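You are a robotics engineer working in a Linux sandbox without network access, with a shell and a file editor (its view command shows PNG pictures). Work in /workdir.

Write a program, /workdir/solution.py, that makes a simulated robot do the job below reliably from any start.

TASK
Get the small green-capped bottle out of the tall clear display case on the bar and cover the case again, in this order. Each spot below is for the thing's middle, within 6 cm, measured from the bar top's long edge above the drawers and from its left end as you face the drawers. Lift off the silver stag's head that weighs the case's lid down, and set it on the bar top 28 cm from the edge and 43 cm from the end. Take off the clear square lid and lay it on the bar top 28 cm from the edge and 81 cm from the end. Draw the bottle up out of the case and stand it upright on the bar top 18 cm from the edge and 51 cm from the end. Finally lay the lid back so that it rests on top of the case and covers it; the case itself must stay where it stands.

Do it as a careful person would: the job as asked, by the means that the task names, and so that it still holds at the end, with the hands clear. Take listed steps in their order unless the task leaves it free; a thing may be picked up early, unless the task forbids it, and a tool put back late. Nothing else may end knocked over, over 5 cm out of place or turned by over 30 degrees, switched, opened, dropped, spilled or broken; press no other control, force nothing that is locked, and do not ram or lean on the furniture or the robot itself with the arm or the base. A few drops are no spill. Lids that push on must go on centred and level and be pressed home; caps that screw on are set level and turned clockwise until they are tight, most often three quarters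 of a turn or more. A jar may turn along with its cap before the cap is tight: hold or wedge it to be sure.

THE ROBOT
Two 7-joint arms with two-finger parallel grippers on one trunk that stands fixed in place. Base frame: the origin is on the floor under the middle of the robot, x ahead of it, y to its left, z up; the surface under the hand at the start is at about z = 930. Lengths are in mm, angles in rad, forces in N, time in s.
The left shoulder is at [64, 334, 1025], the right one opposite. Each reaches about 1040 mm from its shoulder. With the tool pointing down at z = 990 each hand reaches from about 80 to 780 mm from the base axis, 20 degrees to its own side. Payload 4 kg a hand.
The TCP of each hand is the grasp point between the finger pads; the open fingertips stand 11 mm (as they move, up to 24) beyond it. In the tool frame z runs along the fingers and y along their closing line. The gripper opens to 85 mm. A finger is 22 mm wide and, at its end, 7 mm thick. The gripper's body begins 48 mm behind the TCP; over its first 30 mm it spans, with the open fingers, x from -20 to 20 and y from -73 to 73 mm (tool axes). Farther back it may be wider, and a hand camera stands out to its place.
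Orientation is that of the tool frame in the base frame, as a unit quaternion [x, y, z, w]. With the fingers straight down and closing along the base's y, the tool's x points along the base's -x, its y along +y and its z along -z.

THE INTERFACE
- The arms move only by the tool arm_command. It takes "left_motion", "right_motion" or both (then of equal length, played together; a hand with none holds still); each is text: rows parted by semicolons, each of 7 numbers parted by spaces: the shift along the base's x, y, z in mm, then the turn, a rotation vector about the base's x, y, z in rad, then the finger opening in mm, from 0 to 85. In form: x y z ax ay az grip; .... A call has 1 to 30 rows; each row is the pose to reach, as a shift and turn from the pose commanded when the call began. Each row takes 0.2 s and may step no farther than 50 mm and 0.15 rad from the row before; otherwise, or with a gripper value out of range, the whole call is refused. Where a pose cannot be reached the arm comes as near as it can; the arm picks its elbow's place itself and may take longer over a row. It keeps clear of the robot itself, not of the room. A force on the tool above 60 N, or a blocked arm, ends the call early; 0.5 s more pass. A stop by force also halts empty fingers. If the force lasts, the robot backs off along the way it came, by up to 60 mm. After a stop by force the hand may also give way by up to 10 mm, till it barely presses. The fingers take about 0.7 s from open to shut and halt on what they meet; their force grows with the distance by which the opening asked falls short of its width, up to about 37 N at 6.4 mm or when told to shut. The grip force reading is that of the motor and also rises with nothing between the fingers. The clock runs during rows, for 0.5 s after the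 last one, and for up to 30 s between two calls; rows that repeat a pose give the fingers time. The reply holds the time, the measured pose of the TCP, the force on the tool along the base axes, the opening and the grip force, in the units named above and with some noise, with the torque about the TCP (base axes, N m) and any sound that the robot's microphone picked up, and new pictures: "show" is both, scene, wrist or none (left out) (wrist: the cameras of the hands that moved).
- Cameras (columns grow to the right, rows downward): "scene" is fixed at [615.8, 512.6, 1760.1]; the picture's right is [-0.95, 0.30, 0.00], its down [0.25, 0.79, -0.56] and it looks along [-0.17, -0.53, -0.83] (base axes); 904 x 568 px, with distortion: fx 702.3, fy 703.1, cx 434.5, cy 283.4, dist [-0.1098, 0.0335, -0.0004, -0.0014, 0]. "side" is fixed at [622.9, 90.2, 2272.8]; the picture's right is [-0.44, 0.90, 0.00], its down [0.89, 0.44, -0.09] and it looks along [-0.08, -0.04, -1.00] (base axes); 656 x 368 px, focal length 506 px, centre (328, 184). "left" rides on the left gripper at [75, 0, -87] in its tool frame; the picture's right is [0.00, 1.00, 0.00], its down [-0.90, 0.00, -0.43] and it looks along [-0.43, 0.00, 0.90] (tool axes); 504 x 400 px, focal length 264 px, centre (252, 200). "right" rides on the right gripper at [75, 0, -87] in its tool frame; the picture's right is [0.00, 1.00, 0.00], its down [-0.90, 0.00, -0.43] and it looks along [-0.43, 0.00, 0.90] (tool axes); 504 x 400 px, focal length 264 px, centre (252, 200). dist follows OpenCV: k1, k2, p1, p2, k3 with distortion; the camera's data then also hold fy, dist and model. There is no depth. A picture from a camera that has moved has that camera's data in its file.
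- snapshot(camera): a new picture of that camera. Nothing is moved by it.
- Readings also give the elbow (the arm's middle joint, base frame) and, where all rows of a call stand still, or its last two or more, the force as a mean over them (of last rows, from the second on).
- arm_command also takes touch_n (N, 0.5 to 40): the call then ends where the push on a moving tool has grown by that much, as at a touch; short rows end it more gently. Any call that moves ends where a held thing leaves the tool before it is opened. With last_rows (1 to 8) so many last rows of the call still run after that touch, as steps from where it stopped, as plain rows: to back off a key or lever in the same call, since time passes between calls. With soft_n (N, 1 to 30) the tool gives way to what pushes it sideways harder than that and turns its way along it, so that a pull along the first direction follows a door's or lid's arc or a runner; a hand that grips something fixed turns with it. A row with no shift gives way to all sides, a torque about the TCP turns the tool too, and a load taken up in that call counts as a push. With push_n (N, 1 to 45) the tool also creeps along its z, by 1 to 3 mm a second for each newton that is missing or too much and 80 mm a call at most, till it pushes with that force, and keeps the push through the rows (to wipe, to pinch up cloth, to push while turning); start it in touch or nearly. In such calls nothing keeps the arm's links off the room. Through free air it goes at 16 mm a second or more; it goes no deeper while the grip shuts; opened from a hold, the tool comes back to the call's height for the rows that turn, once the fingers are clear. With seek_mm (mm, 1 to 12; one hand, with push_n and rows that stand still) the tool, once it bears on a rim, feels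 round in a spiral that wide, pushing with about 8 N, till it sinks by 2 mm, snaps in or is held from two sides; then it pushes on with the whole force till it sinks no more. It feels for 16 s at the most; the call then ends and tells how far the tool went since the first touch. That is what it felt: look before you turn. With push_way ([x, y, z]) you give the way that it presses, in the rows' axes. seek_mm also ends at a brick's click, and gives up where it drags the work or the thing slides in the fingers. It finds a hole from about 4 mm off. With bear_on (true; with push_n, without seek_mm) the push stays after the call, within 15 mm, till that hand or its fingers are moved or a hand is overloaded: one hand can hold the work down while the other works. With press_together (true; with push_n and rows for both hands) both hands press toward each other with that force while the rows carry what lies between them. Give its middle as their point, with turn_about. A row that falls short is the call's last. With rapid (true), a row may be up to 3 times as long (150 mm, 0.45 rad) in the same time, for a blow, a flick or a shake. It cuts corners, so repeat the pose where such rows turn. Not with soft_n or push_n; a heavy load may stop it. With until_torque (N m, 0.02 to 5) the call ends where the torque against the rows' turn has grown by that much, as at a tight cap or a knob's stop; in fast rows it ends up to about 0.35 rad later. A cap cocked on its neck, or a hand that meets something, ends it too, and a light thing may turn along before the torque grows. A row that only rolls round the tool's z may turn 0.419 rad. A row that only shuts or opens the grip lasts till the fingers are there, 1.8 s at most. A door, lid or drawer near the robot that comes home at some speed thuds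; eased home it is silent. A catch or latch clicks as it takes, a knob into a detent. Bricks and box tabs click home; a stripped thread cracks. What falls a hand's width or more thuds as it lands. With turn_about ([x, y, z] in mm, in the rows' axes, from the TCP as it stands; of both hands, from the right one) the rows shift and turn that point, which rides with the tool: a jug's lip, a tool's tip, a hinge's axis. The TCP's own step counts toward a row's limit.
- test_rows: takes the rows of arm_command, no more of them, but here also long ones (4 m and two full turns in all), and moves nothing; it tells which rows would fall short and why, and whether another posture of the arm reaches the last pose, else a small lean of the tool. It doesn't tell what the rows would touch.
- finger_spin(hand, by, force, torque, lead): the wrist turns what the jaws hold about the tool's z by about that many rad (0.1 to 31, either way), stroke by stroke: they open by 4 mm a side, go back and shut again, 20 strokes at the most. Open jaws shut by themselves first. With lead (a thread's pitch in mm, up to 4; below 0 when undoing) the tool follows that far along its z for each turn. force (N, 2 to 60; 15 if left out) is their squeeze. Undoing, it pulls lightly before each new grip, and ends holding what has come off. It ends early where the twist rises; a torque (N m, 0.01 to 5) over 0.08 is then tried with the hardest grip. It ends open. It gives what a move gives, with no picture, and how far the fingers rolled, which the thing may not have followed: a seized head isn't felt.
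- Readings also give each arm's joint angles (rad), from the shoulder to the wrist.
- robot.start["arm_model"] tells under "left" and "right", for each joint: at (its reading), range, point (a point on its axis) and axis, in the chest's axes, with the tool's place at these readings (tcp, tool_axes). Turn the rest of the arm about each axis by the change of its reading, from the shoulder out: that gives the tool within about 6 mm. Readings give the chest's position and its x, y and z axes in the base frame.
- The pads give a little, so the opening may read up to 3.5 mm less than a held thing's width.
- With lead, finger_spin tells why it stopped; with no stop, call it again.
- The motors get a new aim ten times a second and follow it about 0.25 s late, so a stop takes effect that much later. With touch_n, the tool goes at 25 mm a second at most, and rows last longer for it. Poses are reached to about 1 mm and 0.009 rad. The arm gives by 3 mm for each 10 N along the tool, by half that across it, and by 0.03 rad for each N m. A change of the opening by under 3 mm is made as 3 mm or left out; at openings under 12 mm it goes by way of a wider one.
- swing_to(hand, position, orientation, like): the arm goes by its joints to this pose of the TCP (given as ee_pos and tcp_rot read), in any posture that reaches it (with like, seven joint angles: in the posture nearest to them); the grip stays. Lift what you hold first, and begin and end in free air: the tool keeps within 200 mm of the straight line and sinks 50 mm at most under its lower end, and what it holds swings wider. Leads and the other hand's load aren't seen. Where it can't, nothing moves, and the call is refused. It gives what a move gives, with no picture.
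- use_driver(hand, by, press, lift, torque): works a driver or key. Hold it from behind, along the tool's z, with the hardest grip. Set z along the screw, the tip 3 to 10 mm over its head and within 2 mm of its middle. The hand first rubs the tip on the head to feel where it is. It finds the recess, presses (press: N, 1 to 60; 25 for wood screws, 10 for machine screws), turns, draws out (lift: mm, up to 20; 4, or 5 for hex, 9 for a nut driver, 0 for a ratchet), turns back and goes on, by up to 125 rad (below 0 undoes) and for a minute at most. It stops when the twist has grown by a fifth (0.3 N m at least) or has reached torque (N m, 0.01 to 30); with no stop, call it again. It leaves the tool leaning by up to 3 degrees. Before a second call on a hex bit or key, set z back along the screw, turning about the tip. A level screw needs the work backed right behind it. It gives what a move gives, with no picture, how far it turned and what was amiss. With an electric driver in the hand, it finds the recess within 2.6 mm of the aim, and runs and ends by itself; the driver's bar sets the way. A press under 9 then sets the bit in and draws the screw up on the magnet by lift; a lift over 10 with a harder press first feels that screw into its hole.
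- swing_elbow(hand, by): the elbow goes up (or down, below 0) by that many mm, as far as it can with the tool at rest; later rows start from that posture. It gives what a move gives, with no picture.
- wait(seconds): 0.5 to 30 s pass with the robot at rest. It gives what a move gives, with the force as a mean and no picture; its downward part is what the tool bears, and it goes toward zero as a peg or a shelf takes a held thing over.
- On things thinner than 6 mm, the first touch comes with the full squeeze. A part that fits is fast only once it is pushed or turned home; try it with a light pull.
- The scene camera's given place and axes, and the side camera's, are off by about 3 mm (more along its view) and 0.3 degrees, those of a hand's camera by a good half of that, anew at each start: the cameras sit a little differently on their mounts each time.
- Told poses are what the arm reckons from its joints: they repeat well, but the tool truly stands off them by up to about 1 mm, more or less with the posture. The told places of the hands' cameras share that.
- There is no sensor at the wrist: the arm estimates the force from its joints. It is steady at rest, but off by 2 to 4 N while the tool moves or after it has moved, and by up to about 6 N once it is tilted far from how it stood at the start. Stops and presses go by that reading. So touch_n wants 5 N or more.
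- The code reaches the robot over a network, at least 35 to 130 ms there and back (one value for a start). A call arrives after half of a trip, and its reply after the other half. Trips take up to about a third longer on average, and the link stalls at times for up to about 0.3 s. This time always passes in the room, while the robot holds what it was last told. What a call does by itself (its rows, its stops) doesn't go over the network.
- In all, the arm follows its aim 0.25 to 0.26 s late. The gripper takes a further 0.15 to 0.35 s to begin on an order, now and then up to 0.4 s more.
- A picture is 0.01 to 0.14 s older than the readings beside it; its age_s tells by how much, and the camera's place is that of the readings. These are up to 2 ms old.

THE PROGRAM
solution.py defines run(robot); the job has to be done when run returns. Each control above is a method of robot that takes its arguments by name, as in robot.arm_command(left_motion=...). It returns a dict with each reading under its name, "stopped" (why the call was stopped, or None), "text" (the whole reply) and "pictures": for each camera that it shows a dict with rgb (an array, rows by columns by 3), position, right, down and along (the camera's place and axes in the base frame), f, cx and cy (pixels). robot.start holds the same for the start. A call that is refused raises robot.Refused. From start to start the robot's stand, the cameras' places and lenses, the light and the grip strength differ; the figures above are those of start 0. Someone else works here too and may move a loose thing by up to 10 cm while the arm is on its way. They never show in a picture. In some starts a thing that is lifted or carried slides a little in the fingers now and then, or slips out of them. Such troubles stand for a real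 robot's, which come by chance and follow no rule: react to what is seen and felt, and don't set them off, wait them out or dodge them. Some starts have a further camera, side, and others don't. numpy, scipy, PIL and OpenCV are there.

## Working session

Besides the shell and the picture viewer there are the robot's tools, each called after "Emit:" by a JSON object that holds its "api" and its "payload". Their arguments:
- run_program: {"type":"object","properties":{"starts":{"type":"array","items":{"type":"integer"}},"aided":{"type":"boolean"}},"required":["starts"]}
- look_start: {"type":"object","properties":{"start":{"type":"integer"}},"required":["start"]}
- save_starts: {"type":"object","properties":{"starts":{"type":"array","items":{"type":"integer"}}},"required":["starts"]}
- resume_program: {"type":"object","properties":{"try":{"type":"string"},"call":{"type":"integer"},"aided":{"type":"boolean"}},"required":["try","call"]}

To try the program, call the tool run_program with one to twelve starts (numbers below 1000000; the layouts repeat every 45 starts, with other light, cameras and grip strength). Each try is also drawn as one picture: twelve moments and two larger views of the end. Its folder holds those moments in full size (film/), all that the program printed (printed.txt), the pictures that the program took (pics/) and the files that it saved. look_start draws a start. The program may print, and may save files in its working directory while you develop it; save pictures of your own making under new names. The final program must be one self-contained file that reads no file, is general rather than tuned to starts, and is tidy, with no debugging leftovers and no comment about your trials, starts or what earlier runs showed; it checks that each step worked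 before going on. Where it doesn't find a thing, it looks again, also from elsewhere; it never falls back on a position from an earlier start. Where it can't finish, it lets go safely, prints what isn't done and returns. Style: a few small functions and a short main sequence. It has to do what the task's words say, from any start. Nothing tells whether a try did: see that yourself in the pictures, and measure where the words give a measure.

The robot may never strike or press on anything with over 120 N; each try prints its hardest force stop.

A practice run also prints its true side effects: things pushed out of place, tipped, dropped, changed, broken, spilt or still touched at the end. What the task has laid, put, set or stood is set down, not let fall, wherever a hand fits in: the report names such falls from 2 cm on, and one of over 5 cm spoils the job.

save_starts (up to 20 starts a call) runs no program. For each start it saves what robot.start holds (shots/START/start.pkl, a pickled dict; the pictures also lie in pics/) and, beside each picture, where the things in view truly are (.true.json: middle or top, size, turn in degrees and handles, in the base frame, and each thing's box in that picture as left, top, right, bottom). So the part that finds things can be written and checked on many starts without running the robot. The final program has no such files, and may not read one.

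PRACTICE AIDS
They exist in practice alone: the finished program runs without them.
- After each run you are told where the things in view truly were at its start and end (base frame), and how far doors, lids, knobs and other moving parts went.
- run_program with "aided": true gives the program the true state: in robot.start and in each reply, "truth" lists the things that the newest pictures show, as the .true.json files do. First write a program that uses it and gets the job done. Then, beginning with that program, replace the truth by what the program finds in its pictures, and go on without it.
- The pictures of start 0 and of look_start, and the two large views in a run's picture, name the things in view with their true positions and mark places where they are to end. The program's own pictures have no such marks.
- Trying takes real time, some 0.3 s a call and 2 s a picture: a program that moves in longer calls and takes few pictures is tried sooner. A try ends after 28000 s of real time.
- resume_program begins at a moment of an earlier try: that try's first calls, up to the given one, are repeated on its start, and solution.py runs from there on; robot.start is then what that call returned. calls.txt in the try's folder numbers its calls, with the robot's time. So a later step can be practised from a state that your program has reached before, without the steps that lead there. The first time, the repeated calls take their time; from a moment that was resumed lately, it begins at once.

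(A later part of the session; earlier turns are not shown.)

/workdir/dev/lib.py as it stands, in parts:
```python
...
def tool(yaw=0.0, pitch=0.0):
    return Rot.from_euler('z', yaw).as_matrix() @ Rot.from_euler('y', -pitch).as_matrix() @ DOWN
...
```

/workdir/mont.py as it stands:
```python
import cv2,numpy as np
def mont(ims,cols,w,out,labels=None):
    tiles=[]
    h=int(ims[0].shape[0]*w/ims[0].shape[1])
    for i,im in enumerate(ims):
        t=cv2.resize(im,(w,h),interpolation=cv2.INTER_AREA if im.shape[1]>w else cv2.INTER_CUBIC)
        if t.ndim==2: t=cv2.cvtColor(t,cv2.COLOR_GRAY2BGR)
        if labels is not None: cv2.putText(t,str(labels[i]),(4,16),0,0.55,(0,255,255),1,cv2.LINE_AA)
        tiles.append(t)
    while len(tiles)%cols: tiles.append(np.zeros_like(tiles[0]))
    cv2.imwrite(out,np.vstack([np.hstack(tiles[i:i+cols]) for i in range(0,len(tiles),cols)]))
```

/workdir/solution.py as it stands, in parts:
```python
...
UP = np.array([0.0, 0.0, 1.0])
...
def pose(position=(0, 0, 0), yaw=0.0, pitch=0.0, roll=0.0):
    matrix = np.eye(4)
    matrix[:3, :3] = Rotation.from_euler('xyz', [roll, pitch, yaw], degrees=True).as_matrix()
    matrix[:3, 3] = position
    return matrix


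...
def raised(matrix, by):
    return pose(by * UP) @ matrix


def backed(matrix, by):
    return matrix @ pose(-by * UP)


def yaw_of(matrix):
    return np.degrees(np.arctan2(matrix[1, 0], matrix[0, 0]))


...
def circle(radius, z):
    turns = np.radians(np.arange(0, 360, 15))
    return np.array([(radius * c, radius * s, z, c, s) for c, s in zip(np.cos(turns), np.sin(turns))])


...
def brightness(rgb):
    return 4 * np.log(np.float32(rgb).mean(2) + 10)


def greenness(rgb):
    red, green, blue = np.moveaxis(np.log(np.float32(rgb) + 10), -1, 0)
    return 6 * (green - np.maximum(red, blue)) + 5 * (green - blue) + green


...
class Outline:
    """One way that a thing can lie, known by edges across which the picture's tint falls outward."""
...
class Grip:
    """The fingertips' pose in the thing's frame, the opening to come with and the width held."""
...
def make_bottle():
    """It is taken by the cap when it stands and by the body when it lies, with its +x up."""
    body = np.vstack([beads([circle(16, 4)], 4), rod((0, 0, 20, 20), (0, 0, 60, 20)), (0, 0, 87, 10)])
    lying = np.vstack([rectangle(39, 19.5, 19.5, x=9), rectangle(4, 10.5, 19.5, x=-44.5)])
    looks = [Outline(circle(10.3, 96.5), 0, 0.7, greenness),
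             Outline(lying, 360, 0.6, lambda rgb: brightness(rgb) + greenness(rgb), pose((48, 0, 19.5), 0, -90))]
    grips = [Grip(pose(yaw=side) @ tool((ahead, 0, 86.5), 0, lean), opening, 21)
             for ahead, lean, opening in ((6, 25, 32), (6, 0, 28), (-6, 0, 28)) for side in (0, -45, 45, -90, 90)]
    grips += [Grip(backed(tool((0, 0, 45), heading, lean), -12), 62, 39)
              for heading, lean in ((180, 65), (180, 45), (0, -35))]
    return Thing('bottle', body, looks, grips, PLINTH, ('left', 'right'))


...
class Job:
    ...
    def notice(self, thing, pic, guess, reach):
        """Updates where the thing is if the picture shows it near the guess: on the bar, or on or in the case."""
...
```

```bash
cd /workdir && cat dev/core.py | sed -n 380,760p
```

```text
            return False

    def play(self, poses, **options):
        """Runs the poses in one call; True if a touch ended it."""
        try:
            self.reply = self.robot.arm_command(**self.rows(poses), **options)
        except self.robot.Refused as refusal:
            raise Mishap(refusal)
        stopped = self.reply['stopped'] or ''
        if self.holding and (self.width < self.holding - 5 or 'left the tool' in stopped):
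            self.holding = None
            raise Mishap('it slipped out of the fingers')
        if 'changed by' in stopped:
            return True
        if stopped and 'left the tool' not in stopped or 'out of reach' in self.reply['text'] and not options:
            raise Mishap(stopped or 'the arm fell short')
        return False

    def go(self, *way):
        poses = self.divide([self.at, *way], 25 if self.holding else 40)
        for first in range(0, len(poses), 25):
            self.play(poses[first:first + 25])

    def feel(self, goal, step=1.0, force=6.0):
        """Goes slowly toward the goal; True if it touched something."""
        step = max(step, np.linalg.norm((goal - self.at)[:3, 3]) / 29)
        return self.play(self.divide([self.at, goal], step), touch_n=force)

    def fingers(self, opening):
        if opening != self.opening:
            self.opening = float(np.clip(opening, 0, 85))
            self.play([self.at] * 3)

    def release(self, opening):
        self.holding = None
        self.fingers(opening)
        self.go(backed(self.at, HOVER))

    def let_go(self):
        """Sets down whatever the hand holds, right where it is, and backs off.

        Empty fingers stay as they are: if they spread, they could catch in what has just slipped out.
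        """
        try:
            if self.holding:
                self.feel(raised(self.at, TOP - self.at[2, 3]), 4)
            self.release(self.width + 12 if self.holding else self.opening)
        except Mishap as mishap:
            print(f'while letting go: {mishap}')

    def route(self, start, goal, body, obstacles, margin=2.0, lift=0.0):
        """The lowest clear way up, across and down to the goal, or None."""
        if gap([goal], body, obstacles) < margin or bottom(goal, body) < TOP + 8:
            return None
        for height in np.arange(max(start[2, 3] + lift, goal[2, 3]), TOP + 360, 6):
            up, over = raised(start, height - start[2, 3]), raised(goal, height - goal[2, 3])
            across = self.divide([up, over], 10)
            if gap(across, body, obstacles) > 15 and min(bottom(p, body) for p in across) > TOP + 8:
                return [up, over, goal] if gap(self.divide([over, goal], 6), body, obstacles) > margin else None
        return None


# ---------------------------------------------------------------- the job

class Job:
    def __init__(self, robot):
        self.hands = {name: Hand(robot, name) for name in ('left', 'right')}
        self.stag, self.lid, self.bottle = make_stag(), make_lid(), make_bottle()
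        self.corner = self.case = None

    def obstacles(self, hand, without=None):
        """All that is known to be in this hand's way."""
        bodies = [(other.at, gripper(85)) for other in self.hands.values() if other is not hand]
        bodies += [(t.at, t.body) for t in (self.stag, self.lid, self.bottle) if t.look and t is not without]
        bodies += [(self.corner, BARWARE), (self.case, CASE_BODY)]
        return np.vstack([placed(at, body) for at, body in bodies if at is not None])

    def travel(self, hand, *goals):
        """Takes the empty hand to the first of the goals that it can get to, and opens it there."""
        for goal in goals:
            way = hand.route(hand.at, goal, ANY_GRIPPER, self.obstacles(hand), margin=10)
            if way and hand.reaches(way):
                hand.go(*way)
                hand.fingers(85)
                return True
        return False

    def park(self, hand):
        if apart(hand.at, hand.rest) > 20 and not self.travel(hand, hand.rest, raised(hand.rest, -40)):
            hand.go(backed(hand.at, HOVER))
            self.travel(hand, hand.rest)

    def hands_for(self, names, spot):
        """Those of the hands on whose side of the robot the spot lies, each with the other one parked."""
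        for name, other in (names, names[::-1]):
            if self.hands[name].side * spot[1, 3] > -150:
                self.park(self.hands[other])
                yield self.hands[name]

    def on_bar(self, from_edge, from_end):
        return self.corner @ pose((from_edge, -from_end, 0))

    def stations(self, start):
        """Spots from which all of the bar's front can be searched, the nearest first."""
        spots = [self.on_bar(*spot) for spot in product((120, 340), range(110, 1200, 200))]
        return [pose((*start[:2, 3], TOP))] + sorted(spots, key=lambda spot: apart(spot, start))

    # -- finding

    def view(self, spot, distance, names=('left', 'right'), lean=25.0, heading=0.0):
        """A picture of the spot from about this distance, or None if no hand can get there."""
        goals = [tool(spot[:3, 3], heading + turn, lean + more) @ pose((0.43 * far - 75, 0, 87 - 0.9 * far))
                 for far, turn, more in product((distance, distance + 70), (0, 45, -45), (0, 15))]
        return next((hand.picture() for hand in self.hands_for(names, spot) if self.travel(hand, *goals)), None)

    def search(self, name, look, stations):
        """The pose of a fixture: picked out from afar, then measured from straight above."""
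        for station in stations:
            at = sight(self.view(station, FAR), look, station, 170)
            if at is not None:
                at = sight(self.view(raised(at, LID_TOP), NEAR), look, at, 30)
            if at is not None:
                return at
        raise Unfinished(f'{name} was not found')

    def survey(self):
        spots = [pose((x, y, TOP)) for x, y in product((350, 500, 200), (550, 750, 350))]
        self.corner = self.search("the bar's corner", BAR_CORNER, spots)
        self.case = self.search('the case', COVERED_CASE, self.stations(pose((600, 0, TOP))))
        for thing in (self.stag, self.lid, self.bottle):
            thing.spot, thing.look = raised(self.case, thing.home), thing.looks[0]

    def notice_case(self, pic):
        """Updates where the case stands if the picture looks down into it."""
        at = sight(pic, CASE_FLOOR, self.case, 30) if apart(pose(pic['position']), self.case) < 60 else None
        if at is not None:
            self.case = at

    def notice(self, thing, pic, guess, reach):
        """Updates where the thing is if the picture shows it near the guess: on the bar, or on or in the case."""
        if pic is None:
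            return False
        self.notice_case(pic)
        fits = [(*look.match(pic, raised(guess, TOP - guess[2, 3]), reach, self.case), look) for look in thing.looks]
        if apart(guess, self.case) < reach + 30:
            home = pose(self.case[:3, 3] + thing.home * UP, yaw_of(guess))
            fits += [(*look.match(pic, home, 35), look) for look in thing.looks[:None if thing is self.stag else 1]]
        fits = [fit for fit in fits if fit[0] >= fit[2].enough]
        if fits:
            _, thing.spot, thing.look = max(fits, key=lambda fit: fit[0] - fit[2].enough)
        return bool(fits)

    def inspect(self, thing, spot, lean):
        """Looks from near by; on the lid the stag's head stands out only from the side."""
        angle = (lean + 30, -90) if thing is self.stag and spot[2, 3] > TOP else (lean, 0)
        pic = self.view(raised(spot, thing.look.marks[:, 2].mean()), NEAR, thing.hands, *angle)
        return self.notice(thing, pic, spot, 40)

    def find(self, thing):
        """Looks for the thing where it should be, then all over the bar, then again from another angle."""
        last = thing.spot
        for lean in (25, 40):
            if thing.fallen and self.inspect(thing, raised(self.case, thing.home), lean) or self.inspect(thing, last, lean):
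                return
            for station in self.stations(last):
                pic = self.view(station, FAR, thing.hands, lean)
                if self.notice(thing, pic, station, 130) and self.inspect(thing, thing.spot, lean):
                    return
        raise Unfinished(f'the {thing.name} was not found')

    # -- planning

    def floor(self, thing):
        """The height of the surface that the fingers meet beside the thing."""
        return thing.spot[2, 3] if thing is self.stag else TOP

    def gripping(self, thing, grip):
        """The TCP's pose for a grip, raised clear of the surface; None if that would spoil the grip."""
        tcp = thing.at @ grip.tcp
        short = self.floor(thing) - bottom(tcp, gripper(grip.width))
        return raised(tcp, max(short, 0)) if short < 8 else None

    def approach(self, hand, grip, tcp):
        """The way to just short of a grip, or None."""
        return hand.route(hand.at, backed(tcp, HOVER), gripper(grip.opening), self.obstacles(hand))

    def carry(self, hand, thing, grip, start, goal):
        """The way from a grip to just above where the thing is set down, or None."""
        held = np.linalg.inv(start) @ thing.at
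        body = np.vstack([gripper(grip.width), gripper(grip.opening), placed(held, thing.body)])
        end = goal @ np.linalg.inv(held)
        short = TOP - bottom(end, body)
        if short > 8:
            return None
        return hand.route(start, raised(end, max(short, 0) + ABOVE), body, self.obstacles(hand, thing), lift=ABOVE)

    def holds(self, hand, thing):
        """The grips that this hand can get to, each with its way there; those with little room come last."""
        tcps = [(grip, self.gripping(thing, grip)) for grip in thing.grips]
        rooms = [(gap([tcp, backed(tcp, HOVER / 2)], gripper(grip.opening), self.obstacles(hand, thing)), grip, tcp)
                 for grip, tcp in tcps if tcp is not None]
        for room, grip, tcp in sorted(rooms, key=lambda entry: -min(entry[0], 2)):
            way = room > -1.5 and self.approach(hand, grip, tcp)
            if way and hand.reaches([*way, tcp]):
                yield grip, [*way, tcp]

    def plan(self, thing, spots):
        """A hand, a grip and a goal on one of the spots such that the whole move is clear and in reach.

        A thing that lies over and cannot be stood up in one move is first laid down another way.
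        """
        for look in thing.looks[:thing.looks.index(thing.look) + 1]:
            goals = sorted((spot @ look.rest for spot in spots), key=lambda goal: turned(goal, thing.at),
                           reverse=look is thing.look and look is not thing.looks[0])
            for hand in self.hands_for(thing.hands, thing.spot):
                for grip, come in self.holds(hand, thing):
                    for goal in goals:
                        way = self.carry(hand, thing, grip, come[-1], goal)
                        if way and hand.reaches([*come, *way, raised(way[-1], -ABOVE)]):
                            return hand, grip, goal
        raise Mishap('no way to move it was found')

    # -- moving

    def hover(self, hand, thing, grip):
        """Goes to just short of the grip and takes a last look; returns the pose in which to grip."""
        spot, planned = thing.spot, self.gripping(thing, grip)
        hand.fingers(grip.opening)
        hand.go(*self.approach(hand, grip, planned))
        tcp = self.gripping(thing, grip) if self.notice(thing, hand.picture(), spot, 15) else None
        if tcp is None or apart(tcp, planned) > 12 or turned(tcp, planned) > 15:
            raise Mishap('it is not where it was')
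        return tcp

    def pick(self, hand, thing, grip, tcp):
        """Goes in by feel and takes hold; a grip that fails is the last to be tried again."""
        low = bottom(tcp, gripper(grip.width)) < self.floor(thing) + 3
        hand.go(backed(raised(tcp, 4 * low), HOVER))
        if not hand.feel(raised(tcp, 4 * low), 5, 8):
            if low and hand.feel(raised(tcp, -18)):
                hand.go(raised(hand.at, 1 + (fingertip(grip.opening) - fingertip(grip.width)) * tcp[2, 2]))
            hand.fingers(grip.width + 3)
            hand.fingers(grip.width - 10)
        if abs(hand.width - grip.width) > grip.slack:
            thing.grips.sort(key=lambda other: other is grip)
            hand.fingers(grip.opening)
            raise Mishap('the fingers did not get hold of it')
        hand.holding = hand.width

    def align(self, hand, held):
        """Centres the held lid over the case, by both as they show in one picture."""
        for _ in range(5):
            pic, guess = hand.picture(), hand.at @ held
            self.notice_case(pic)
            score, lid = max((self.lid.look.match(pic, raised(guess, dz), 15) for dz in range(-8, 5)),
                             key=lambda fit: fit[0])
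            if score < self.lid.look.enough:
                lid = guess
            turn = wrap(yaw_of(self.case) - yaw_of(lid), 90)
            if apart(lid, self.case) < 0.8 and abs(turn) < 0.8:
                return
            hand.go(pose(self.case[:3, 3], turn) @ pose((*-lid[:2, 3], -TOP)) @ hand.at)

    def lower(self, hand):
        if not hand.feel(raised(hand.at, -ABOVE - 20)):
            raise Mishap('it met nothing to rest on')

    def seat(self, hand, held):
        """Lowers the lid onto the case until its height shows that it has sunk into the rim."""
        for again in range(4):
            if again:
                hand.go(raised(hand.at, 7))
            self.align(hand, held)
            self.lower(hand)
            if (hand.at @ held)[2, 3] < TOP + LID_SEAT + 1.2:
                return

    def place(self, hand, thing, grip, goal):
        way = self.carry(hand, thing, grip, hand.at, goal)
        if way is None:
            raise Mishap('the way is not clear')
        held, onto_case = np.linalg.inv(hand.at) @ thing.at, apart(goal, self.case) < 20
        try:
            hand.go(*way)
            if onto_case:
                self.seat(hand, held)
            else:
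                self.lower(hand)
        finally:
            thing.fallen = not hand.holding
            height = TOP + thing.home * (onto_case and not thing.fallen)
            thing.spot, thing.look = pose((*(hand.at @ held)[:2, 3], height), yaw_of(goal)), thing.looks[0]
        hand.release(grip.opening)

    def bring(self, thing, spots, done):
        """Moves the thing to one of the spots until a look shows that it is done."""
        for _ in range(10):
            hand = None
            try:
                self.find(thing)
                if done() and not thing.fallen:
                    return
                hand, grip, goal = self.plan(thing, spots())
                self.pick(hand, thing, grip, self.hover(hand, thing, grip))
                self.place(hand, thing, grip, goal)
            except Mishap as mishap:
                print(f'{thing.name}: {mishap}')
                if hand:
                    hand.let_go()
        raise Unfinished(f'the {thing.name} could not be put in its place')

    def set_on_bar(self, thing, spot):
        target = self.on_bar(*spot)
        self.bring(thing, lambda: [pose(target[:3, 3], yaw_of(thing.spot) + turn) for turn in range(0, 360, 45)],
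                   lambda: thing.look is thing.looks[0] and apart(thing.spot, target) < 30)

    def covered(self):
        return apart(self.lid.spot, self.case) < 2.5 and abs(wrap(yaw_of(self.lid.spot) - yaw_of(self.case), 90)) < 3

    def cover_case(self):
        self.bring(self.lid, lambda: [self.case @ pose(LID_SEAT * UP, turn) for turn in range(0, 360, 90)], self.covered)

    def clear_hands(self):
        for hand in self.hands.values():
            self.park(hand)


def run(robot):
    job = Job(robot)
    steps = [('clear the view', job.clear_hands),
             ("find the bar's corner and the case", job.survey),
             ("set the stag's head on the bar", lambda: job.set_on_bar(job.stag, STAG_SPOT)),
             ('lay the lid on the bar', lambda: job.set_on_bar(job.lid, LID_SPOT)),
             ('stand the bottle on the bar', lambda: job.set_on_bar(job.bottle, BOTTLE_SPOT)),
             ('cover the case', job.cover_case),
             ("check the stag's head", lambda: job.set_on_bar(job.stag, STAG_SPOT)),
             ('check the bottle', lambda: job.set_on_bar(job.bottle, BOTTLE_SPOT)),
             ('take the hands away', job.clear_hands)]
    for index, (_, step) in enumerate(steps):
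        try:
            step()
        except (Unfinished, Mishap) as problem:
            print(f'Stopped: {problem}. Not done: ' + '; '.join(name for name, _ in steps[index:]))
            return
```

```bash
cd /workdir && cat dev/trace.py; echo ------; cat dev/drops.py; echo -----; cat dev/chk.py; echo ----; cat dev/ev4.py; echo ----; cat dev/pics.py; ls; ls dev
```

```text
# ======== dev tracing (not part of the final program)
import pickle as _pickle, time as _time, traceback as _tb, random as _random
np.set_printoptions(precision=1, suppress=True, linewidth=200)
_NAMES={"stag's head":'stag head pourer','lid':'display case lid','bottle':'green-capped bottle','case':'clear display case'}
_S=dict(truth={},t=0,stack=[],data=[],log=[],calls=0,tests=0)
_DROP={}
def _log(*a): _S['log'].append('%6.1f '%_S['t']+' '.join(str(x) for x in a))
def _tr(n):
    t=_S['truth'].get(_NAMES[n]); return '%s y%.0f t%.0f'%(np.array(t['centre']),t['yaw'],t['tilt']) if t else '-'
class _Robot:
    def __init__(s,r): s.r=r; s.start=r.start; s.Refused=r.Refused
    def __getattr__(s,name):
        def call(**kw):
            _S['calls']+=1; _S['tests']+=name=='test_rows'
            try: rep=getattr(s.r,name)(**kw)
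            except s.r.Refused as e: _log('REFUSED',name,e); raise
            if 'time' in rep: _S['t']=rep['time']
            for t in rep.get('truth',[]):
                if 'centre' in t: _S['truth'][t['name']]=t
            if name=='snapshot':
                _S['data'].append(dict(label='/'.join(_S['stack']),pic=rep['pictures'][kw['camera']],truth=dict(_S['truth']),t=_S['t'],hand=kw['camera']))
                _log('   pic',len(_S['data'])-1,'call',_S['calls'])
            if name=='test_rows' and 'fall short' in rep['text']: _log('   test:',rep['text'][:170].replace('\n',' '))
            if name=='arm_command':
                h='left' if 'left_motion' in kw else 'right'
                _log('   %s'%h[0],np.array(rep[h+'_ee_pos']),'f',np.array(rep[h+'_ft_force']),'w %.1f gf %.1f'%(rep[h+'_grip_width'],rep[h+'_grip_force']),(rep['stopped'] or '')[:60],*[l[:120] for l in rep['text'].split('\n') if 'heard' in l or 'reach' in l], '| '+_tr(_S['held']) if _S.get('held') else '')
            return rep
        return call
def _wrap(name):
    f=getattr(Job,name)
    def g(self,*a,**k):
        th=[x for x in a if isinstance(x,Thing)]; tag=name+(' '+th[0].name if th else '')
        if name!='notice': _S['stack'].append(tag); _log(tag)
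        if name=='hover': _S['held']=th[0].name
        if name=='find': _S['held']=None
        if name=='place': _S['first']=th[0].name; _S['grip']=a[2]
        try: r=f(self,*a,**k)
        except Exception as e: _log('!!',tag,repr(e)); raise
        finally:
            if name!='notice': _S['stack'].pop()
        if name=='notice': _log('  notice',th[0].name,r,th[0].spot[:3,3],'y%.1f'%yaw_of(th[0].spot),'look',th[0].looks.index(th[0].look),'| true',_tr(th[0].name))
        if name=='find' and th[0].fallen: print('  found',th[0].name,'look',th[0].looks.index(th[0].look),_tr(th[0].name))
        if name=='plan': _log('  ->',r[0].name,'grip',th[0].grips.index(r[1]),r[0].numbers(th[0].at@r[1].tcp),'to',r[0].numbers(r[2]@r[1].tcp),'goal tilt %.0f'%np.degrees(np.arccos(min(1,r[2][2,2]))))
        if name in('survey','align','covered'): _log('  ',name,r,'case',self.case[:2,3],'y%.1f'%yaw_of(self.case),'| true',_tr('case'),'lid',_tr('lid'),'corner',self.corner[:2,3])
        return r
    setattr(Job,name,g)
for _n in ('survey','find','notice','plan','hover','pick','place','align','covered'): _wrap(_n)
def _wrapm(cls):
    f=cls.match
    def g(self,pic,guess,reach,*a):
        t=_time.process_time(); s,p=f(self,pic,guess,reach,*a)
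        if s>self.enough-0.08 and (reach!=15 or 'align' not in _S['stack']): _log('     match n%d r%d z%d rest z%.0f -> %.2f %s y%.1f (%.1fs)'%(len(self.marks),reach,guess[2,3],self.rest[2,3],s,p[:2,3],yaw_of(p),_time.process_time()-t))
        return s,p
    cls.match=g
_wrapm(Outline); _wrapm(Silhouette)
_go=Hand.go
def _dropping_go(self,*way):
    name=_S.pop('first',None)
    k=_DROP[name].pop(0) if name and _DROP.get(name) else 0
    if k and self.holding:
        poses=self.divide([self.at,*way],25); k=min(k,len(poses)-2); key=self.name+'_motion'; w=min(85,self.width+4)
        rows=self.rows(poses[:k+3])[key].split('; ')
        rows=[' '.join(x.split()[:6]+['%.1f'%w]) if i>=k-2 else x for i,x in enumerate(rows)]
        self.holding=None; self.opening=w; self.reply=self.robot.arm_command(**{key:'; '.join(rows)})
        raise Mishap('DEV DROP at row %d'%k)
    return _go(self,*way)
Hand.go=_dropping_go
_run=run
def _setup(robot): pass
def run(robot):
    _setup(robot)
    try: _run(_Robot(robot))
    except Exception: print(_tb.format_exc()[-900:])
    print('t=%.0f calls %d tests %d pics %d'%(_S['t'],_S['calls'],_S['tests'],len(_S['data'])))
    open('log.txt','w').write('\n'.join(_S['log'])+'\n'); _pickle.dump(_S['data'],open('data.pkl','wb'))
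------
def _setup(robot):
    rnd=_random.Random(int(abs(robot.start['left_ee_pos'][1]*10)))
    for name,ks in _WHICH.items(): _DROP[name]=[k and rnd.randint(*k) for k in ks]
-----
import sys; sys.path.insert(0,'dev')
from core import *
np.set_printoptions(precision=1,suppress=True,linewidth=200)
st,lid,bo=make_stag(),make_lid(),make_bottle()
print('rest bottoms',[round(bottom(l.rest,st.body),1) for l in st.looks])
for i,g in enumerate(st.grips):
    way=[backed(g.tcp,d) for d in range(0,50,4)]
    thin=st.body[st.body[:,3]<3]
    print(i,g.width,'self open %.1f shut %.1f'%(gap(way,gripper(g.opening),st.body),gap([g.tcp],gripper(g.width),thin)),' floor',np.array([bottom(l.rest@g.tcp,gripper(g.width)) for l in st.looks]), 'open',np.array([bottom(l.rest@g.tcp,gripper(g.opening)) for l in st.looks[:5]]))
for i,g in enumerate(bo.grips):
    way=[backed(g.tcp,d) for d in range(0,50,4)]
    print(i,'self %.1f'%gap(way,gripper(g.opening),bo.body),'floor',np.array([bottom(l.rest@g.tcp,gripper(g.width)) for l in bo.looks]),'case',np.array([gap([pose((*o,PLINTH))@g.tcp,pose((*o,PLINTH))@backed(g.tcp,25)],gripper(g.opening),CASE_BODY) for o in ((0,0),(0,8),(0,13),(13,0),(-13,0),(9,9),(13,13),(-13,13))]))
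for g in lid.grips[::4]: print('lid',bottom(g.tcp,gripper(g.width)),gap([raised(g.tcp,LID_SEAT)],gripper(85),CASE_BODY))
----
import pickle,glob,sys,time
sys.path.insert(0,'dev'); sys.path.insert(0,'.')
import core
from core import *
np.set_printoptions(precision=2,suppress=True,linewidth=200)
TH=dict(stag=make_stag(),lid=make_lid(),bottle=make_bottle())
N=dict(stag='stag head pourer',lid='display case lid',case='clear display case',bottle='green-capped bottle')
def cases(which,first=19):
    for run in sorted(glob.glob('runs/0[1-9][0-9]_*')):
        if int(run[5:8])<first: continue
        try: D=pickle.load(open(run+'/data.pkl','rb'))
        except Exception: continue
        for i,e in enumerate(D):
            t=e['truth'].get(N[which]); pic=e['pic']; lb=e['label']
            if not t or 'align' in lb: continue
            c=np.array(t['centre']); u,v,sc=project(pic,c); d=np.linalg.norm(pic['position']-c); down=pic['along'][2]<-0.93
            if abs(u-252)>110 or not -110<v-200<60 or d>430 or c[2]<900: continue
            home=c[2]>dict(stag=1000,lid=1000,bottle=990)[which]
            if which=='stag' and home and 6<t['tilt']<30: continue
            if which!='stag' and home and e['truth'][N['stag']]['centre'][2]>1000: continue
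            if which=='bottle' and home and e['truth'][N['lid']]['centre'][2]>1000: continue
            yield ' '.join(['tipped' if t['tilt']>30 else 'up','home' if home else 'bar','far' if d>300 else 'hover' if 'pick' in lb or 'hover' in lb else 'near','down' if down else 'slant']),run[5:]+':%d'%i,pic,t,TOP+TH[which].home*home,e
if __name__=='__main__':
    which=sys.argv[1]; th=TH[which]; res={}; rng=np.random.default_rng(0); t0=time.time(); n=0
    for k,tag,pic,t,z,e in cases(which,int(sys.argv[3]) if len(sys.argv)>3 else 19):
        if len(sys.argv)>2 and sys.argv[2] not in k: continue
        far='far' in k and 'bar' in k
        g=pose(np.r_[np.array(t['centre'][:2])+rng.uniform(-1,1,2)*(80 if far else 15),z])
        F=[l.match(pic,g,130 if far else 35) for l in th.looks]; S=np.array([f[0]-l.enough for f,l in zip(F,th.looks)]); b=int(S.argmax()); at=F[b][1]@th.looks[b].rest; n+=1
        c=dict(stag=[0,-1,26,1],lid=[0,0,3,1],bottle=[0,0,46.5,1])[which]; err=(at@c)[:3]-t['centre']; dy=wrap(yaw_of(at)-t['yaw'],90 if which=='lid' else 360)
        if which=='bottle':
            cap=np.array(e['truth']['green bottle cap']['centre'])-t['centre']; dy=wrap(np.degrees(np.arctan2(at[1,2],at[0,2])-np.arctan2(cap[1],cap[0]))) if 'tipped' in k else 0
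        res.setdefault(k,[]).append((tag,np.r_[err[:2],dy,b,F[b][0],np.sort(S)[-2] if len(S)>1 else -1,S[b]]))
    print('%.2fs per picture'%((time.time()-t0)/n))
    for k,v in sorted(res.items()):
        A=np.array([x[1] for x in v]); print('%-22s'%k,len(A),'med',np.median(A,0)[:5],'sd',A.std(0)[:3],'min s %.2f 2nd over %.2f'%(A[:,4].min(),A[:,5].max()),'looks',np.bincount(A[:,3].astype(int)))
        for r,a in [x for x in v if np.abs(x[1][:3]).max()>7 or x[1][6]<0.03][:4]: print('       ',r,a)
----
import pickle,sys,glob
sys.path.insert(0,'.'); sys.path.insert(0,'dev')
from mont import *
ims=[];lab=[]
for a in sys.argv[2:]:
    run,idx=a.split(':'); D=pickle.load(open(f'runs/{run}/data.pkl','rb'))
    for i in idx.split(','):
        e=D[int(i)]; ims.append(e['pic']['rgb'][...,::-1].copy()); lab.append(f"{run} {i} {e['label']}")
c=int(sys.argv[1]); mont(ims,c,min(504,1600//c),'v/a.png',lab)
dev
mont.py
pics
runs
shots
solution.py
start0
summ.py
v
carve.py
chk.py
core.py
core_v1.py
crop.py
drop.py
drops.py
ev1.py
ev2.py
ev3.py
ev4.py
fit2.pkl
fit2.py
fitstag.py
kin.py
lib.py
lib2.py
lib3.py
lib4.py
ov.py
pics.py
prof.py
rect.py
rel.py
stag.py
stagmodel.pkl
t1.py
t2.py
t3.py
t4.py
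t5.py
t6.py
t7.py
t8.py
t9.py
tipped.py
trace.py
tri.py
views.py
vision.py
```

```bash
cd /workdir && cp dev/core.py dev/core_v2.py && python - <<'EOF'
import re
p='dev/core.py'; s=open(p).read()
def rep(a,b):
    global s
    assert s.count(a)==1,(s.count(a),a)
    s=s.replace(a,b)
rep('''    looks = [Outline(circle(10.3, 96.5), 0, 0.7, greenness),
             Outline(lying, 360, 0.6, lambda rgb: brightness(rgb) + greenness(rgb), pose((48, 0, 19.5), 0, -90))]
    grips = [Grip(pose(yaw=side) @ tool((ahead, 0, 86.5), 0, lean), opening, 21)
             for ahead, lean, opening in ((6, 25, 32), (6, 0, 28), (-6, 0, 28)) for side in (0, -45, 45, -90, 90)]
    grips += [Grip(backed(tool((0, 0, 45), heading, lean), -12), 62, 39)
              for heading, lean in ((180, 65), (180, 45), (0, -35))]
''','''    looks = [Outline(circle(10.3, 96.5), 0, 0.8, greenness),
             Outline(lying, 360, 0.7, lambda rgb: brightness(rgb) + greenness(rgb), pose((48, 0, 19.5), 0, -90))]
    grips = [Grip(pose(yaw=side) @ tool((ahead, 0, 86.5), 0, lean), opening, 21)
             for ahead, lean, opening in ((6, 25, 32), (6, 25, 28), (3, 60, 32)) for side in (0, -45, 45, -90, 90)]
    holds = [(45, 180, 65), (45, 180, 45), (45, 0, -35), (45, 180, 115), (20, 180, 140)]
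    grips += [Grip(pose(yaw=roll) @ backed(tool((0, 0, z), heading, lean), -8), 54, 39)
              for z, heading, lean in holds for roll in (0, 20, -20)]
    grips += [Grip(backed(tool((0, 0, 91), 180, 70), -8), 32, 21)]
''')
rep('''    def notice(self, thing, pic, guess, reach):
        """Updates where the thing is if the picture shows it near the guess: on the bar, or on or in the case."""
''','''    def notice(self, thing, pic, guess, reach, lenient=0.0):
        """Updates where the thing is if the picture shows it near the guess: on the bar, or on or in the case."""
''')
rep('''            home = pose(self.case[:3, 3] + thing.home * UP, yaw_of(guess))
''','''            home = raised(self.case, thing.home)
''')
open(p,'w').write(s)
EOF
python dev/chk.py 2>&1 | sed -n 18,60p; grep -n "hover bottle" -A14 runs/026_start21/log.txt | sed -n 30,80p | cut -c1-200
```

```text
0 self 6.3 floor [  81.7 -168.2] case [ 6.2  2.  -2.9  4.5  1.5  1.  -2.8 -3. ]
1 self 6.3 floor [  81.7 -128.5] case [ 3.3 -2.6 -2.8 -3.2 -2.8 -2.4 -3.5 -3.9]
2 self 6.3 floor [  81.7 -128.5] case [ 3.3  0.2 -3.2 -3.2 -2.8 -1.  -2.3 -3.5]
3 self 6.3 floor [ 81.7 -42.7] case [ 6.2  5.3  1.5 -2.9 -2.9  1.  -3.  -3. ]
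4 self 6.3 floor [ 81.7 -42.7] case [ 6.2  6.   4.5 -2.9 -2.9  1.  -2.8 -2.8]
5 self 4.3 floor [  81.7 -168.2] case [ 7.4  2.7 -1.   4.6  1.9  2.1 -1.  -1. ]
6 self 4.3 floor [  81.7 -128.5] case [ 3.6 -1.2 -3.7 -2.6 -3.7 -1.5 -3.1 -4. ]
7 self 4.3 floor [  81.7 -128.5] case [ 3.6  0.8 -2.6 -2.6 -3.7  0.5 -2.5 -3.1]
8 self 4.3 floor [ 81.7 -42.7] case [ 7.4  5.3  1.9 -1.  -1.   2.1 -1.  -1. ]
9 self 4.3 floor [ 81.7 -42.7] case [ 7.4  7.2  4.6 -1.  -1.   2.1 -1.  -1. ]
10 self 5.3 floor [  76.9 -319.9] case [ -6.7  -6.9  -6.1 -15.   -4.7 -11.  -14.2  -3.5]
11 self 5.3 floor [  76.9 -235.8] case [-4.9 -4.8 -4.5 -7.6 -4.5 -6.6 -7.8 -3.8]
12 self 5.3 floor [  76.9 -235.8] case [-4.9 -7.8 -7.6 -7.6 -4.5 -6.4 -7.6 -7.8]
13 self 5.3 floor [ 76.9 -42.7] case [-6.7 -5.  -4.7 -6.1 -6.1 -4.3 -3.5 -3.5]
14 self 5.3 floor [ 76.9 -42.7] case [ -6.7 -10.5 -15.   -6.1  -6.1 -11.  -14.2 -14.2]
15 self 7.0 floor [31.5  7.4] case [ -8.   -8.   -8.3  -3.7  -8.8  -5.3  -2.5 -14.4]
16 self 7.0 floor [31.5  0.1] case [-3.8 -4.1 -4.  -3.6 -9.7 -3.4 -2.5 -9.4]
17 self 7.0 floor [31.5  0.1] case [ -3.8  -7.6 -10.   -3.6  -9.7  -8.8  -8.1  -9.8]
18 self 7.0 floor [31.6  6.1] case [ -8.9 -15.2 -12.1  -6.4 -12.8 -10.7  -6.9 -13.8]
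19 self 7.0 floor [31.6 -1.2] case [ -8.3  -7.5  -7.4  -3.8 -20.2  -4.5  -2.1 -12.6]
20 self 7.0 floor [31.6 -1.2] case [ -8.3  -8.9 -13.7  -3.8 -20.2  -9.6 -13.  -21.1]
21 self 7.0 floor [32.1  5.9] case [-10.4 -14.  -13.6  -7.1 -20.5 -13.9 -13.3 -20.5]
22 self 7.0 floor [32.1 -1.4] case [-17.5 -14.5 -13.7  -5.9 -20.1  -7.4  -4.1 -19.2]
23 self 7.0 floor [32.1 -1.4] case [-17.5 -17.3 -17.4  -5.9 -20.1 -11.5 -14.7 -19.3]
24 self 7.0 floor [-144.7    7.4] case [ -7.8  -7.9  -8.2  -3.6  -8.6  -5.2  -2.4 -14.2]
25 self 7.0 floor [-144.7    0.1] case [-4.  -4.  -3.9 -3.7 -9.5 -3.2 -2.6 -9.2]
26 self 7.0 floor [-144.7    0.1] case [-4.  -7.4 -9.8 -3.7 -9.5 -8.3 -8.4 -9.6]
27 self 7.1 floor [-281.5    6. ] case [ -8.4 -13.5 -13.6  -7.8  -8.7 -13.  -10.  -10.6]
28 self 7.1 floor [-281.5   -1.3] case [-10.5 -10.1 -10.   -4.4 -14.5  -5.   -2.4 -15.3]
29 self 7.1 floor [-281.5   -1.3] case [-10.5  -9.2 -12.7  -4.4 -14.5 -10.7 -13.6 -13.6]
30 self 5.5 floor [77.6  7.9] case [ -7.8  -7.7  -7.6  -4.2 -15.2  -4.6  -3.4 -14.3]
lid -5.126485757204321 6.65183900139092
lid -5.0188389216741776 6.682718100359967
lid 3.8735142427956806 10.156754153209215
197- 214.7    pic 24 call 132
198- 214.7      match n48 r30 z930 rest z0 -> 1.00 [598.6  -0. ] y0.3 (0.0s)
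199- 214.7   notice bottle False [434.2 156.  930. ] y-37.4 look 1 | true [437. 156. 949.] y56 t91
200- 217.7    l [ 404.6  156.4 1038.3] f [ 0.2 -0.9  0.7] w 84.7 gf 0.0  
201- 217.7    pic 25 call 135
202- 217.7      match n96 r40 z930 rest z20 -> 0.93 [434.  155.8] y-37.8 (0.4s)
203- 217.7   notice bottle True [434.  155.8 930. ] y-37.8 look 1 | true [437. 156. 949.] y56 t91
204- 217.7 plan bottle
205- 217.7    test: left hand would fall short: row 15, 16, 17, 18 (row 15: joint 6, 7 at its end (1 is at the shoulder); short by 6.0 mm and 0.279 rad; another posture of the arm reaches th
--
207: 217.7 hover bottle
208- 220.2    l [ 404.8  156.5 1038. ] f [ 0.1 -1.   0.3] w 61.9 gf 0.1  | [437. 156. 949.] y56 t91
209- 225.9    l [ 415.6  169.  1037.8] f [-0.1 -0.8  0.8] w 61.9 gf 0.0  | [437. 156. 949.] y56 t91
210- 227.2    l [ 415.   169.6 1006.2] f [ 1.  -0.7  1.8] w 61.9 gf 0.0  | [437. 156. 949.] y56 t91
211- 227.2    pic 26 call 142
212- 227.2      match n96 r15 z930 rest z20 -> 0.59 [440.6 152.4] y-36.3 (0.1s)
213- 227.2   notice bottle False [434.  155.8 930. ] y-37.8 look 1 | true [437. 156. 949.] y56 t91
214: 227.2 !! hover bottle Mishap('it is not where it was')
215- 228.4    l [ 398.5  182.7 1051. ] f [ 0.3 -1.9 -0.4] w 61.9 gf 0.0  | [437. 156. 949.] y56 t91
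216- 228.4 find bottle
217- 234.4    l [ 543.6   28.4 1136.5] f [1.4 0.3 0.5] w 61.9 gf 0.0  
218- 236.0    l [ 570.3    0.2 1135.6] f [ 0.3 -1.   0.1] w 61.9 gf 0.2  
219- 237.6    l [ 570.3    0.2 1135.6] f [ 0.3 -1.   0.1] w 84.7 gf 0.1  
220- 237.6    pic 27 call 148
221- 237.6      match n48 r30 z930 rest z0 -> 1.00 [598.8  -0.5] y0.2 (0.0s)
222- 237.6   notice bottle False [434.  155.8 930. ] y-37.8 look 1 | true [437. 156. 949.] y56 t91
223- 240.6    l [ 404.6  155.6 1038.4] f [-0.1 -1.7  1. ] w 84.7 gf 0.0  
224- 240.6    pic 28 call 151
225- 240.6      match n96 r40 z930 rest z20 -> 0.93 [434.2 156.1] y-37.9 (0.4s)
226- 240.6   notice bottle True [434.2 156.1 930. ] y-37.9 look 1 | true [437. 156. 949.] y56 t91
227- 240.6 plan bottle
228- 240.6    test: left hand would fall short: row 15, 16, 17, 18 (row 15: joint 7 at its end (1 is at the shoulder); short by 5.0 mm and 0.279 rad; another posture of the arm reaches the l
--
230: 240.6 hover bottle
231- 243.3    l [ 404.2  155.4 1038.8] f [-0.1 -1.2  1.3] w 61.9 gf 0.0  | [437. 156. 949.] y56 t91
232- 248.9    l [ 415.3  169.1 1039.3] f [ 0.  -1.6 -0.2] w 61.9 gf 0.1  | [437. 156. 949.] y56 t91
233- 250.1    l [ 415.6  170.8 1005.2] f [ 1.  -1.   0.2] w 61.9 gf 0.0  | [437. 156. 949.] y56 t91
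234- 250.1    pic 29 call 158
235- 250.1      match n96 r15 z930 rest z20 -> 0.60 [440.9 152.1] y-36.4 (0.1s)
236- 250.1   notice bottle False [434.2 156.1 930. ] y-37.9 look 1 | true [437. 156. 949.] y56 t91
237: 250.1 !! hover bottle Mishap('it is not where it was')
238- 251.4    l [ 399.9  183.8 1050.3] f [ 0.6 -0.5  0.5] w 61.9 gf 0.1  | [437. 156. 949.] y56 t91
239- 251.4 find bottle
240- 257.1    l [ 543.3   27.3 1135.7] f [ 0.4 -1.7  0.4] w 61.9 gf 0.1  
241- 258.8    l [ 570.    -0.3 1136.9] f [-0.5 -2.2  0.7] w 61.9 gf 0.0  
242- 260.5    l [ 570.1   -0.2 1137. ] f [-0.5 -2.3  0.6] w 84.7 gf 0.1  
243- 260.5    pic 30 call 164
244- 260.5      match n48 r30 z930 rest z0 -> 1.00 [598.7   0.3] y0.3 (0.0s)
245- 260.5   notice bottle False [434.2 156.1 930. ] y-37.9 look 1 | true [437. 156. 949.] y56 t91
246- 263.5    l [ 405.   156.1 1037.6] f [-0.3 -1.6  0. ] w 84.7 gf 0.1  
247- 263.5    pic 31 call 167
```

```bash
cd /workdir && time python dev/ev4.py stag tipped 2>&1 | cut -c1-220; time python dev/ev4.py bottle 2>&1 | cut -c1-220
```

```text
1.96s per picture
tipped bar far down    2 med [ 1.16 -2.91 -0.5   2.    0.74] sd [0.82 2.27 0.5 ] min s 0.73 2nd over 0.02 looks [0 0 2]
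tipped bar hover slant 4 med [-0.95 -2.35 -1.    2.    0.64] sd [1.38 1.55 0.71] min s 0.60 2nd over -0.12 looks [0 1 3]
tipped bar near down   42 med [ 0.79 -1.08  0.    2.5   0.71] sd [ 1.33  1.72 25.9 ] min s 0.29 2nd over 0.06 looks [ 0 15  6  2 19]
        024_start21:20 [  3.49  -2.9  170.     1.     0.29  -0.17  -0.13]
tipped bar near slant  24 med [ 0.25 -1.03  0.5   4.    0.66] sd [ 1.29  1.29 35.69] min s 0.40 2nd over 0.01 looks [ 0  9  0  0 14  1]
        024_start21:17 [ -0.17  -2.26 179.     5.     0.4   -0.18  -0.02]
0.56s per picture
tipped bar far down    14 med [-1.52  0.09  1.11  1.    0.94] sd [1.58 0.72 1.64] min s 0.81 2nd over 0.06 looks [ 1 13]
tipped bar hover slant 19 med [ 3.9  -0.38  0.15  1.    0.59] sd [2.06 2.73 0.72] min s 0.57 2nd over -0.41 looks [ 0 19]
        026_start21:23 [ 5.19 -4.36  0.15  1.    0.58 -0.51 -0.12]
        026_start21:26 [ 4.9  -4.59  0.11  1.    0.6  -0.57 -0.1 ]
        026_start21:29 [ 5.07 -4.95 -0.1   1.    0.6  -0.57 -0.1 ]
        026_start21:32 [ 4.53 -3.67 -0.    1.    0.58 -0.6  -0.12]
tipped bar near down   34 med [-1.5   0.22 -0.79  1.    0.9 ] sd [ 1.51  1.51 29.9 ] min s 0.54 2nd over -0.06 looks [ 0 34]
        021_start20:17 [   1.76   -6.75 -177.59    1.      0.54   -0.4    -0.16]
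        021_start20:18 [-2.33  0.41 -3.45  1.    0.71 -0.47  0.01]
tipped bar near slant  2 med [-0.2  -0.45  2.26  1.    0.77] sd [1.27 0.49 0.15] min s 0.77 2nd over -0.50 looks [0 2]
up bar far down        4 med [-1.11 35.81  0.    1.    0.63] sd [3.83 2.24 0.  ] min s 0.62 2nd over -0.07 looks [0 4]
        025_start14:32 [-1.28 35.92  0.    1.    0.64 -0.07 -0.06]
        025_start14:33 [ 7.55 30.67  0.    1.    0.63 -0.12 -0.07]
        025_start14:35 [-0.94 35.69  0.    1.    0.62 -0.26 -0.08]
        025_start14:41 [-1.63 35.92  0.    1.    0.63 -0.11 -0.07]
up bar near down       32 med [1.33 0.5  0.   0.   1.  ] sd [1.31 1.24 0.  ] min s 0.84 2nd over -0.07 looks [32]
up bar near slant      1 med [ 1.68 -7.56  0.    0.    0.76] sd [0. 0. 0.] min s 0.76 2nd over -0.15 looks [1]
        020_start8:26 [ 1.68 -7.56  0.    0.    0.76 -0.15 -0.04]
up home hover down     32 med [0.53 0.34 0.   0.   1.  ] sd [1.27 1.5  0.  ] min s 0.96 2nd over -0.03 looks [32]
up home near down      41 med [ 1.33 -0.22  0.    0.    1.  ] sd [1.3  1.91 0.  ] min s 0.74 2nd over -0.05 looks [41]
        020_start7:11 [ 0.99 -2.65  0.    0.    0.81 -0.1   0.01]
        020_start7:12 [ 0.89 -2.16  0.    0.    0.74 -0.08 -0.06]
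real	2m22.095s
user	2m2.696s
sys	0m0.696s

real	1m41.502s
user	1m33.758s
sys	0m0.968s
```

```bash
cd /workdir && python dev/pics.py 3 025_start14:32,33 020_start7:11,12 020_start8:26 021_start20:17
```

```text
(no output)
```

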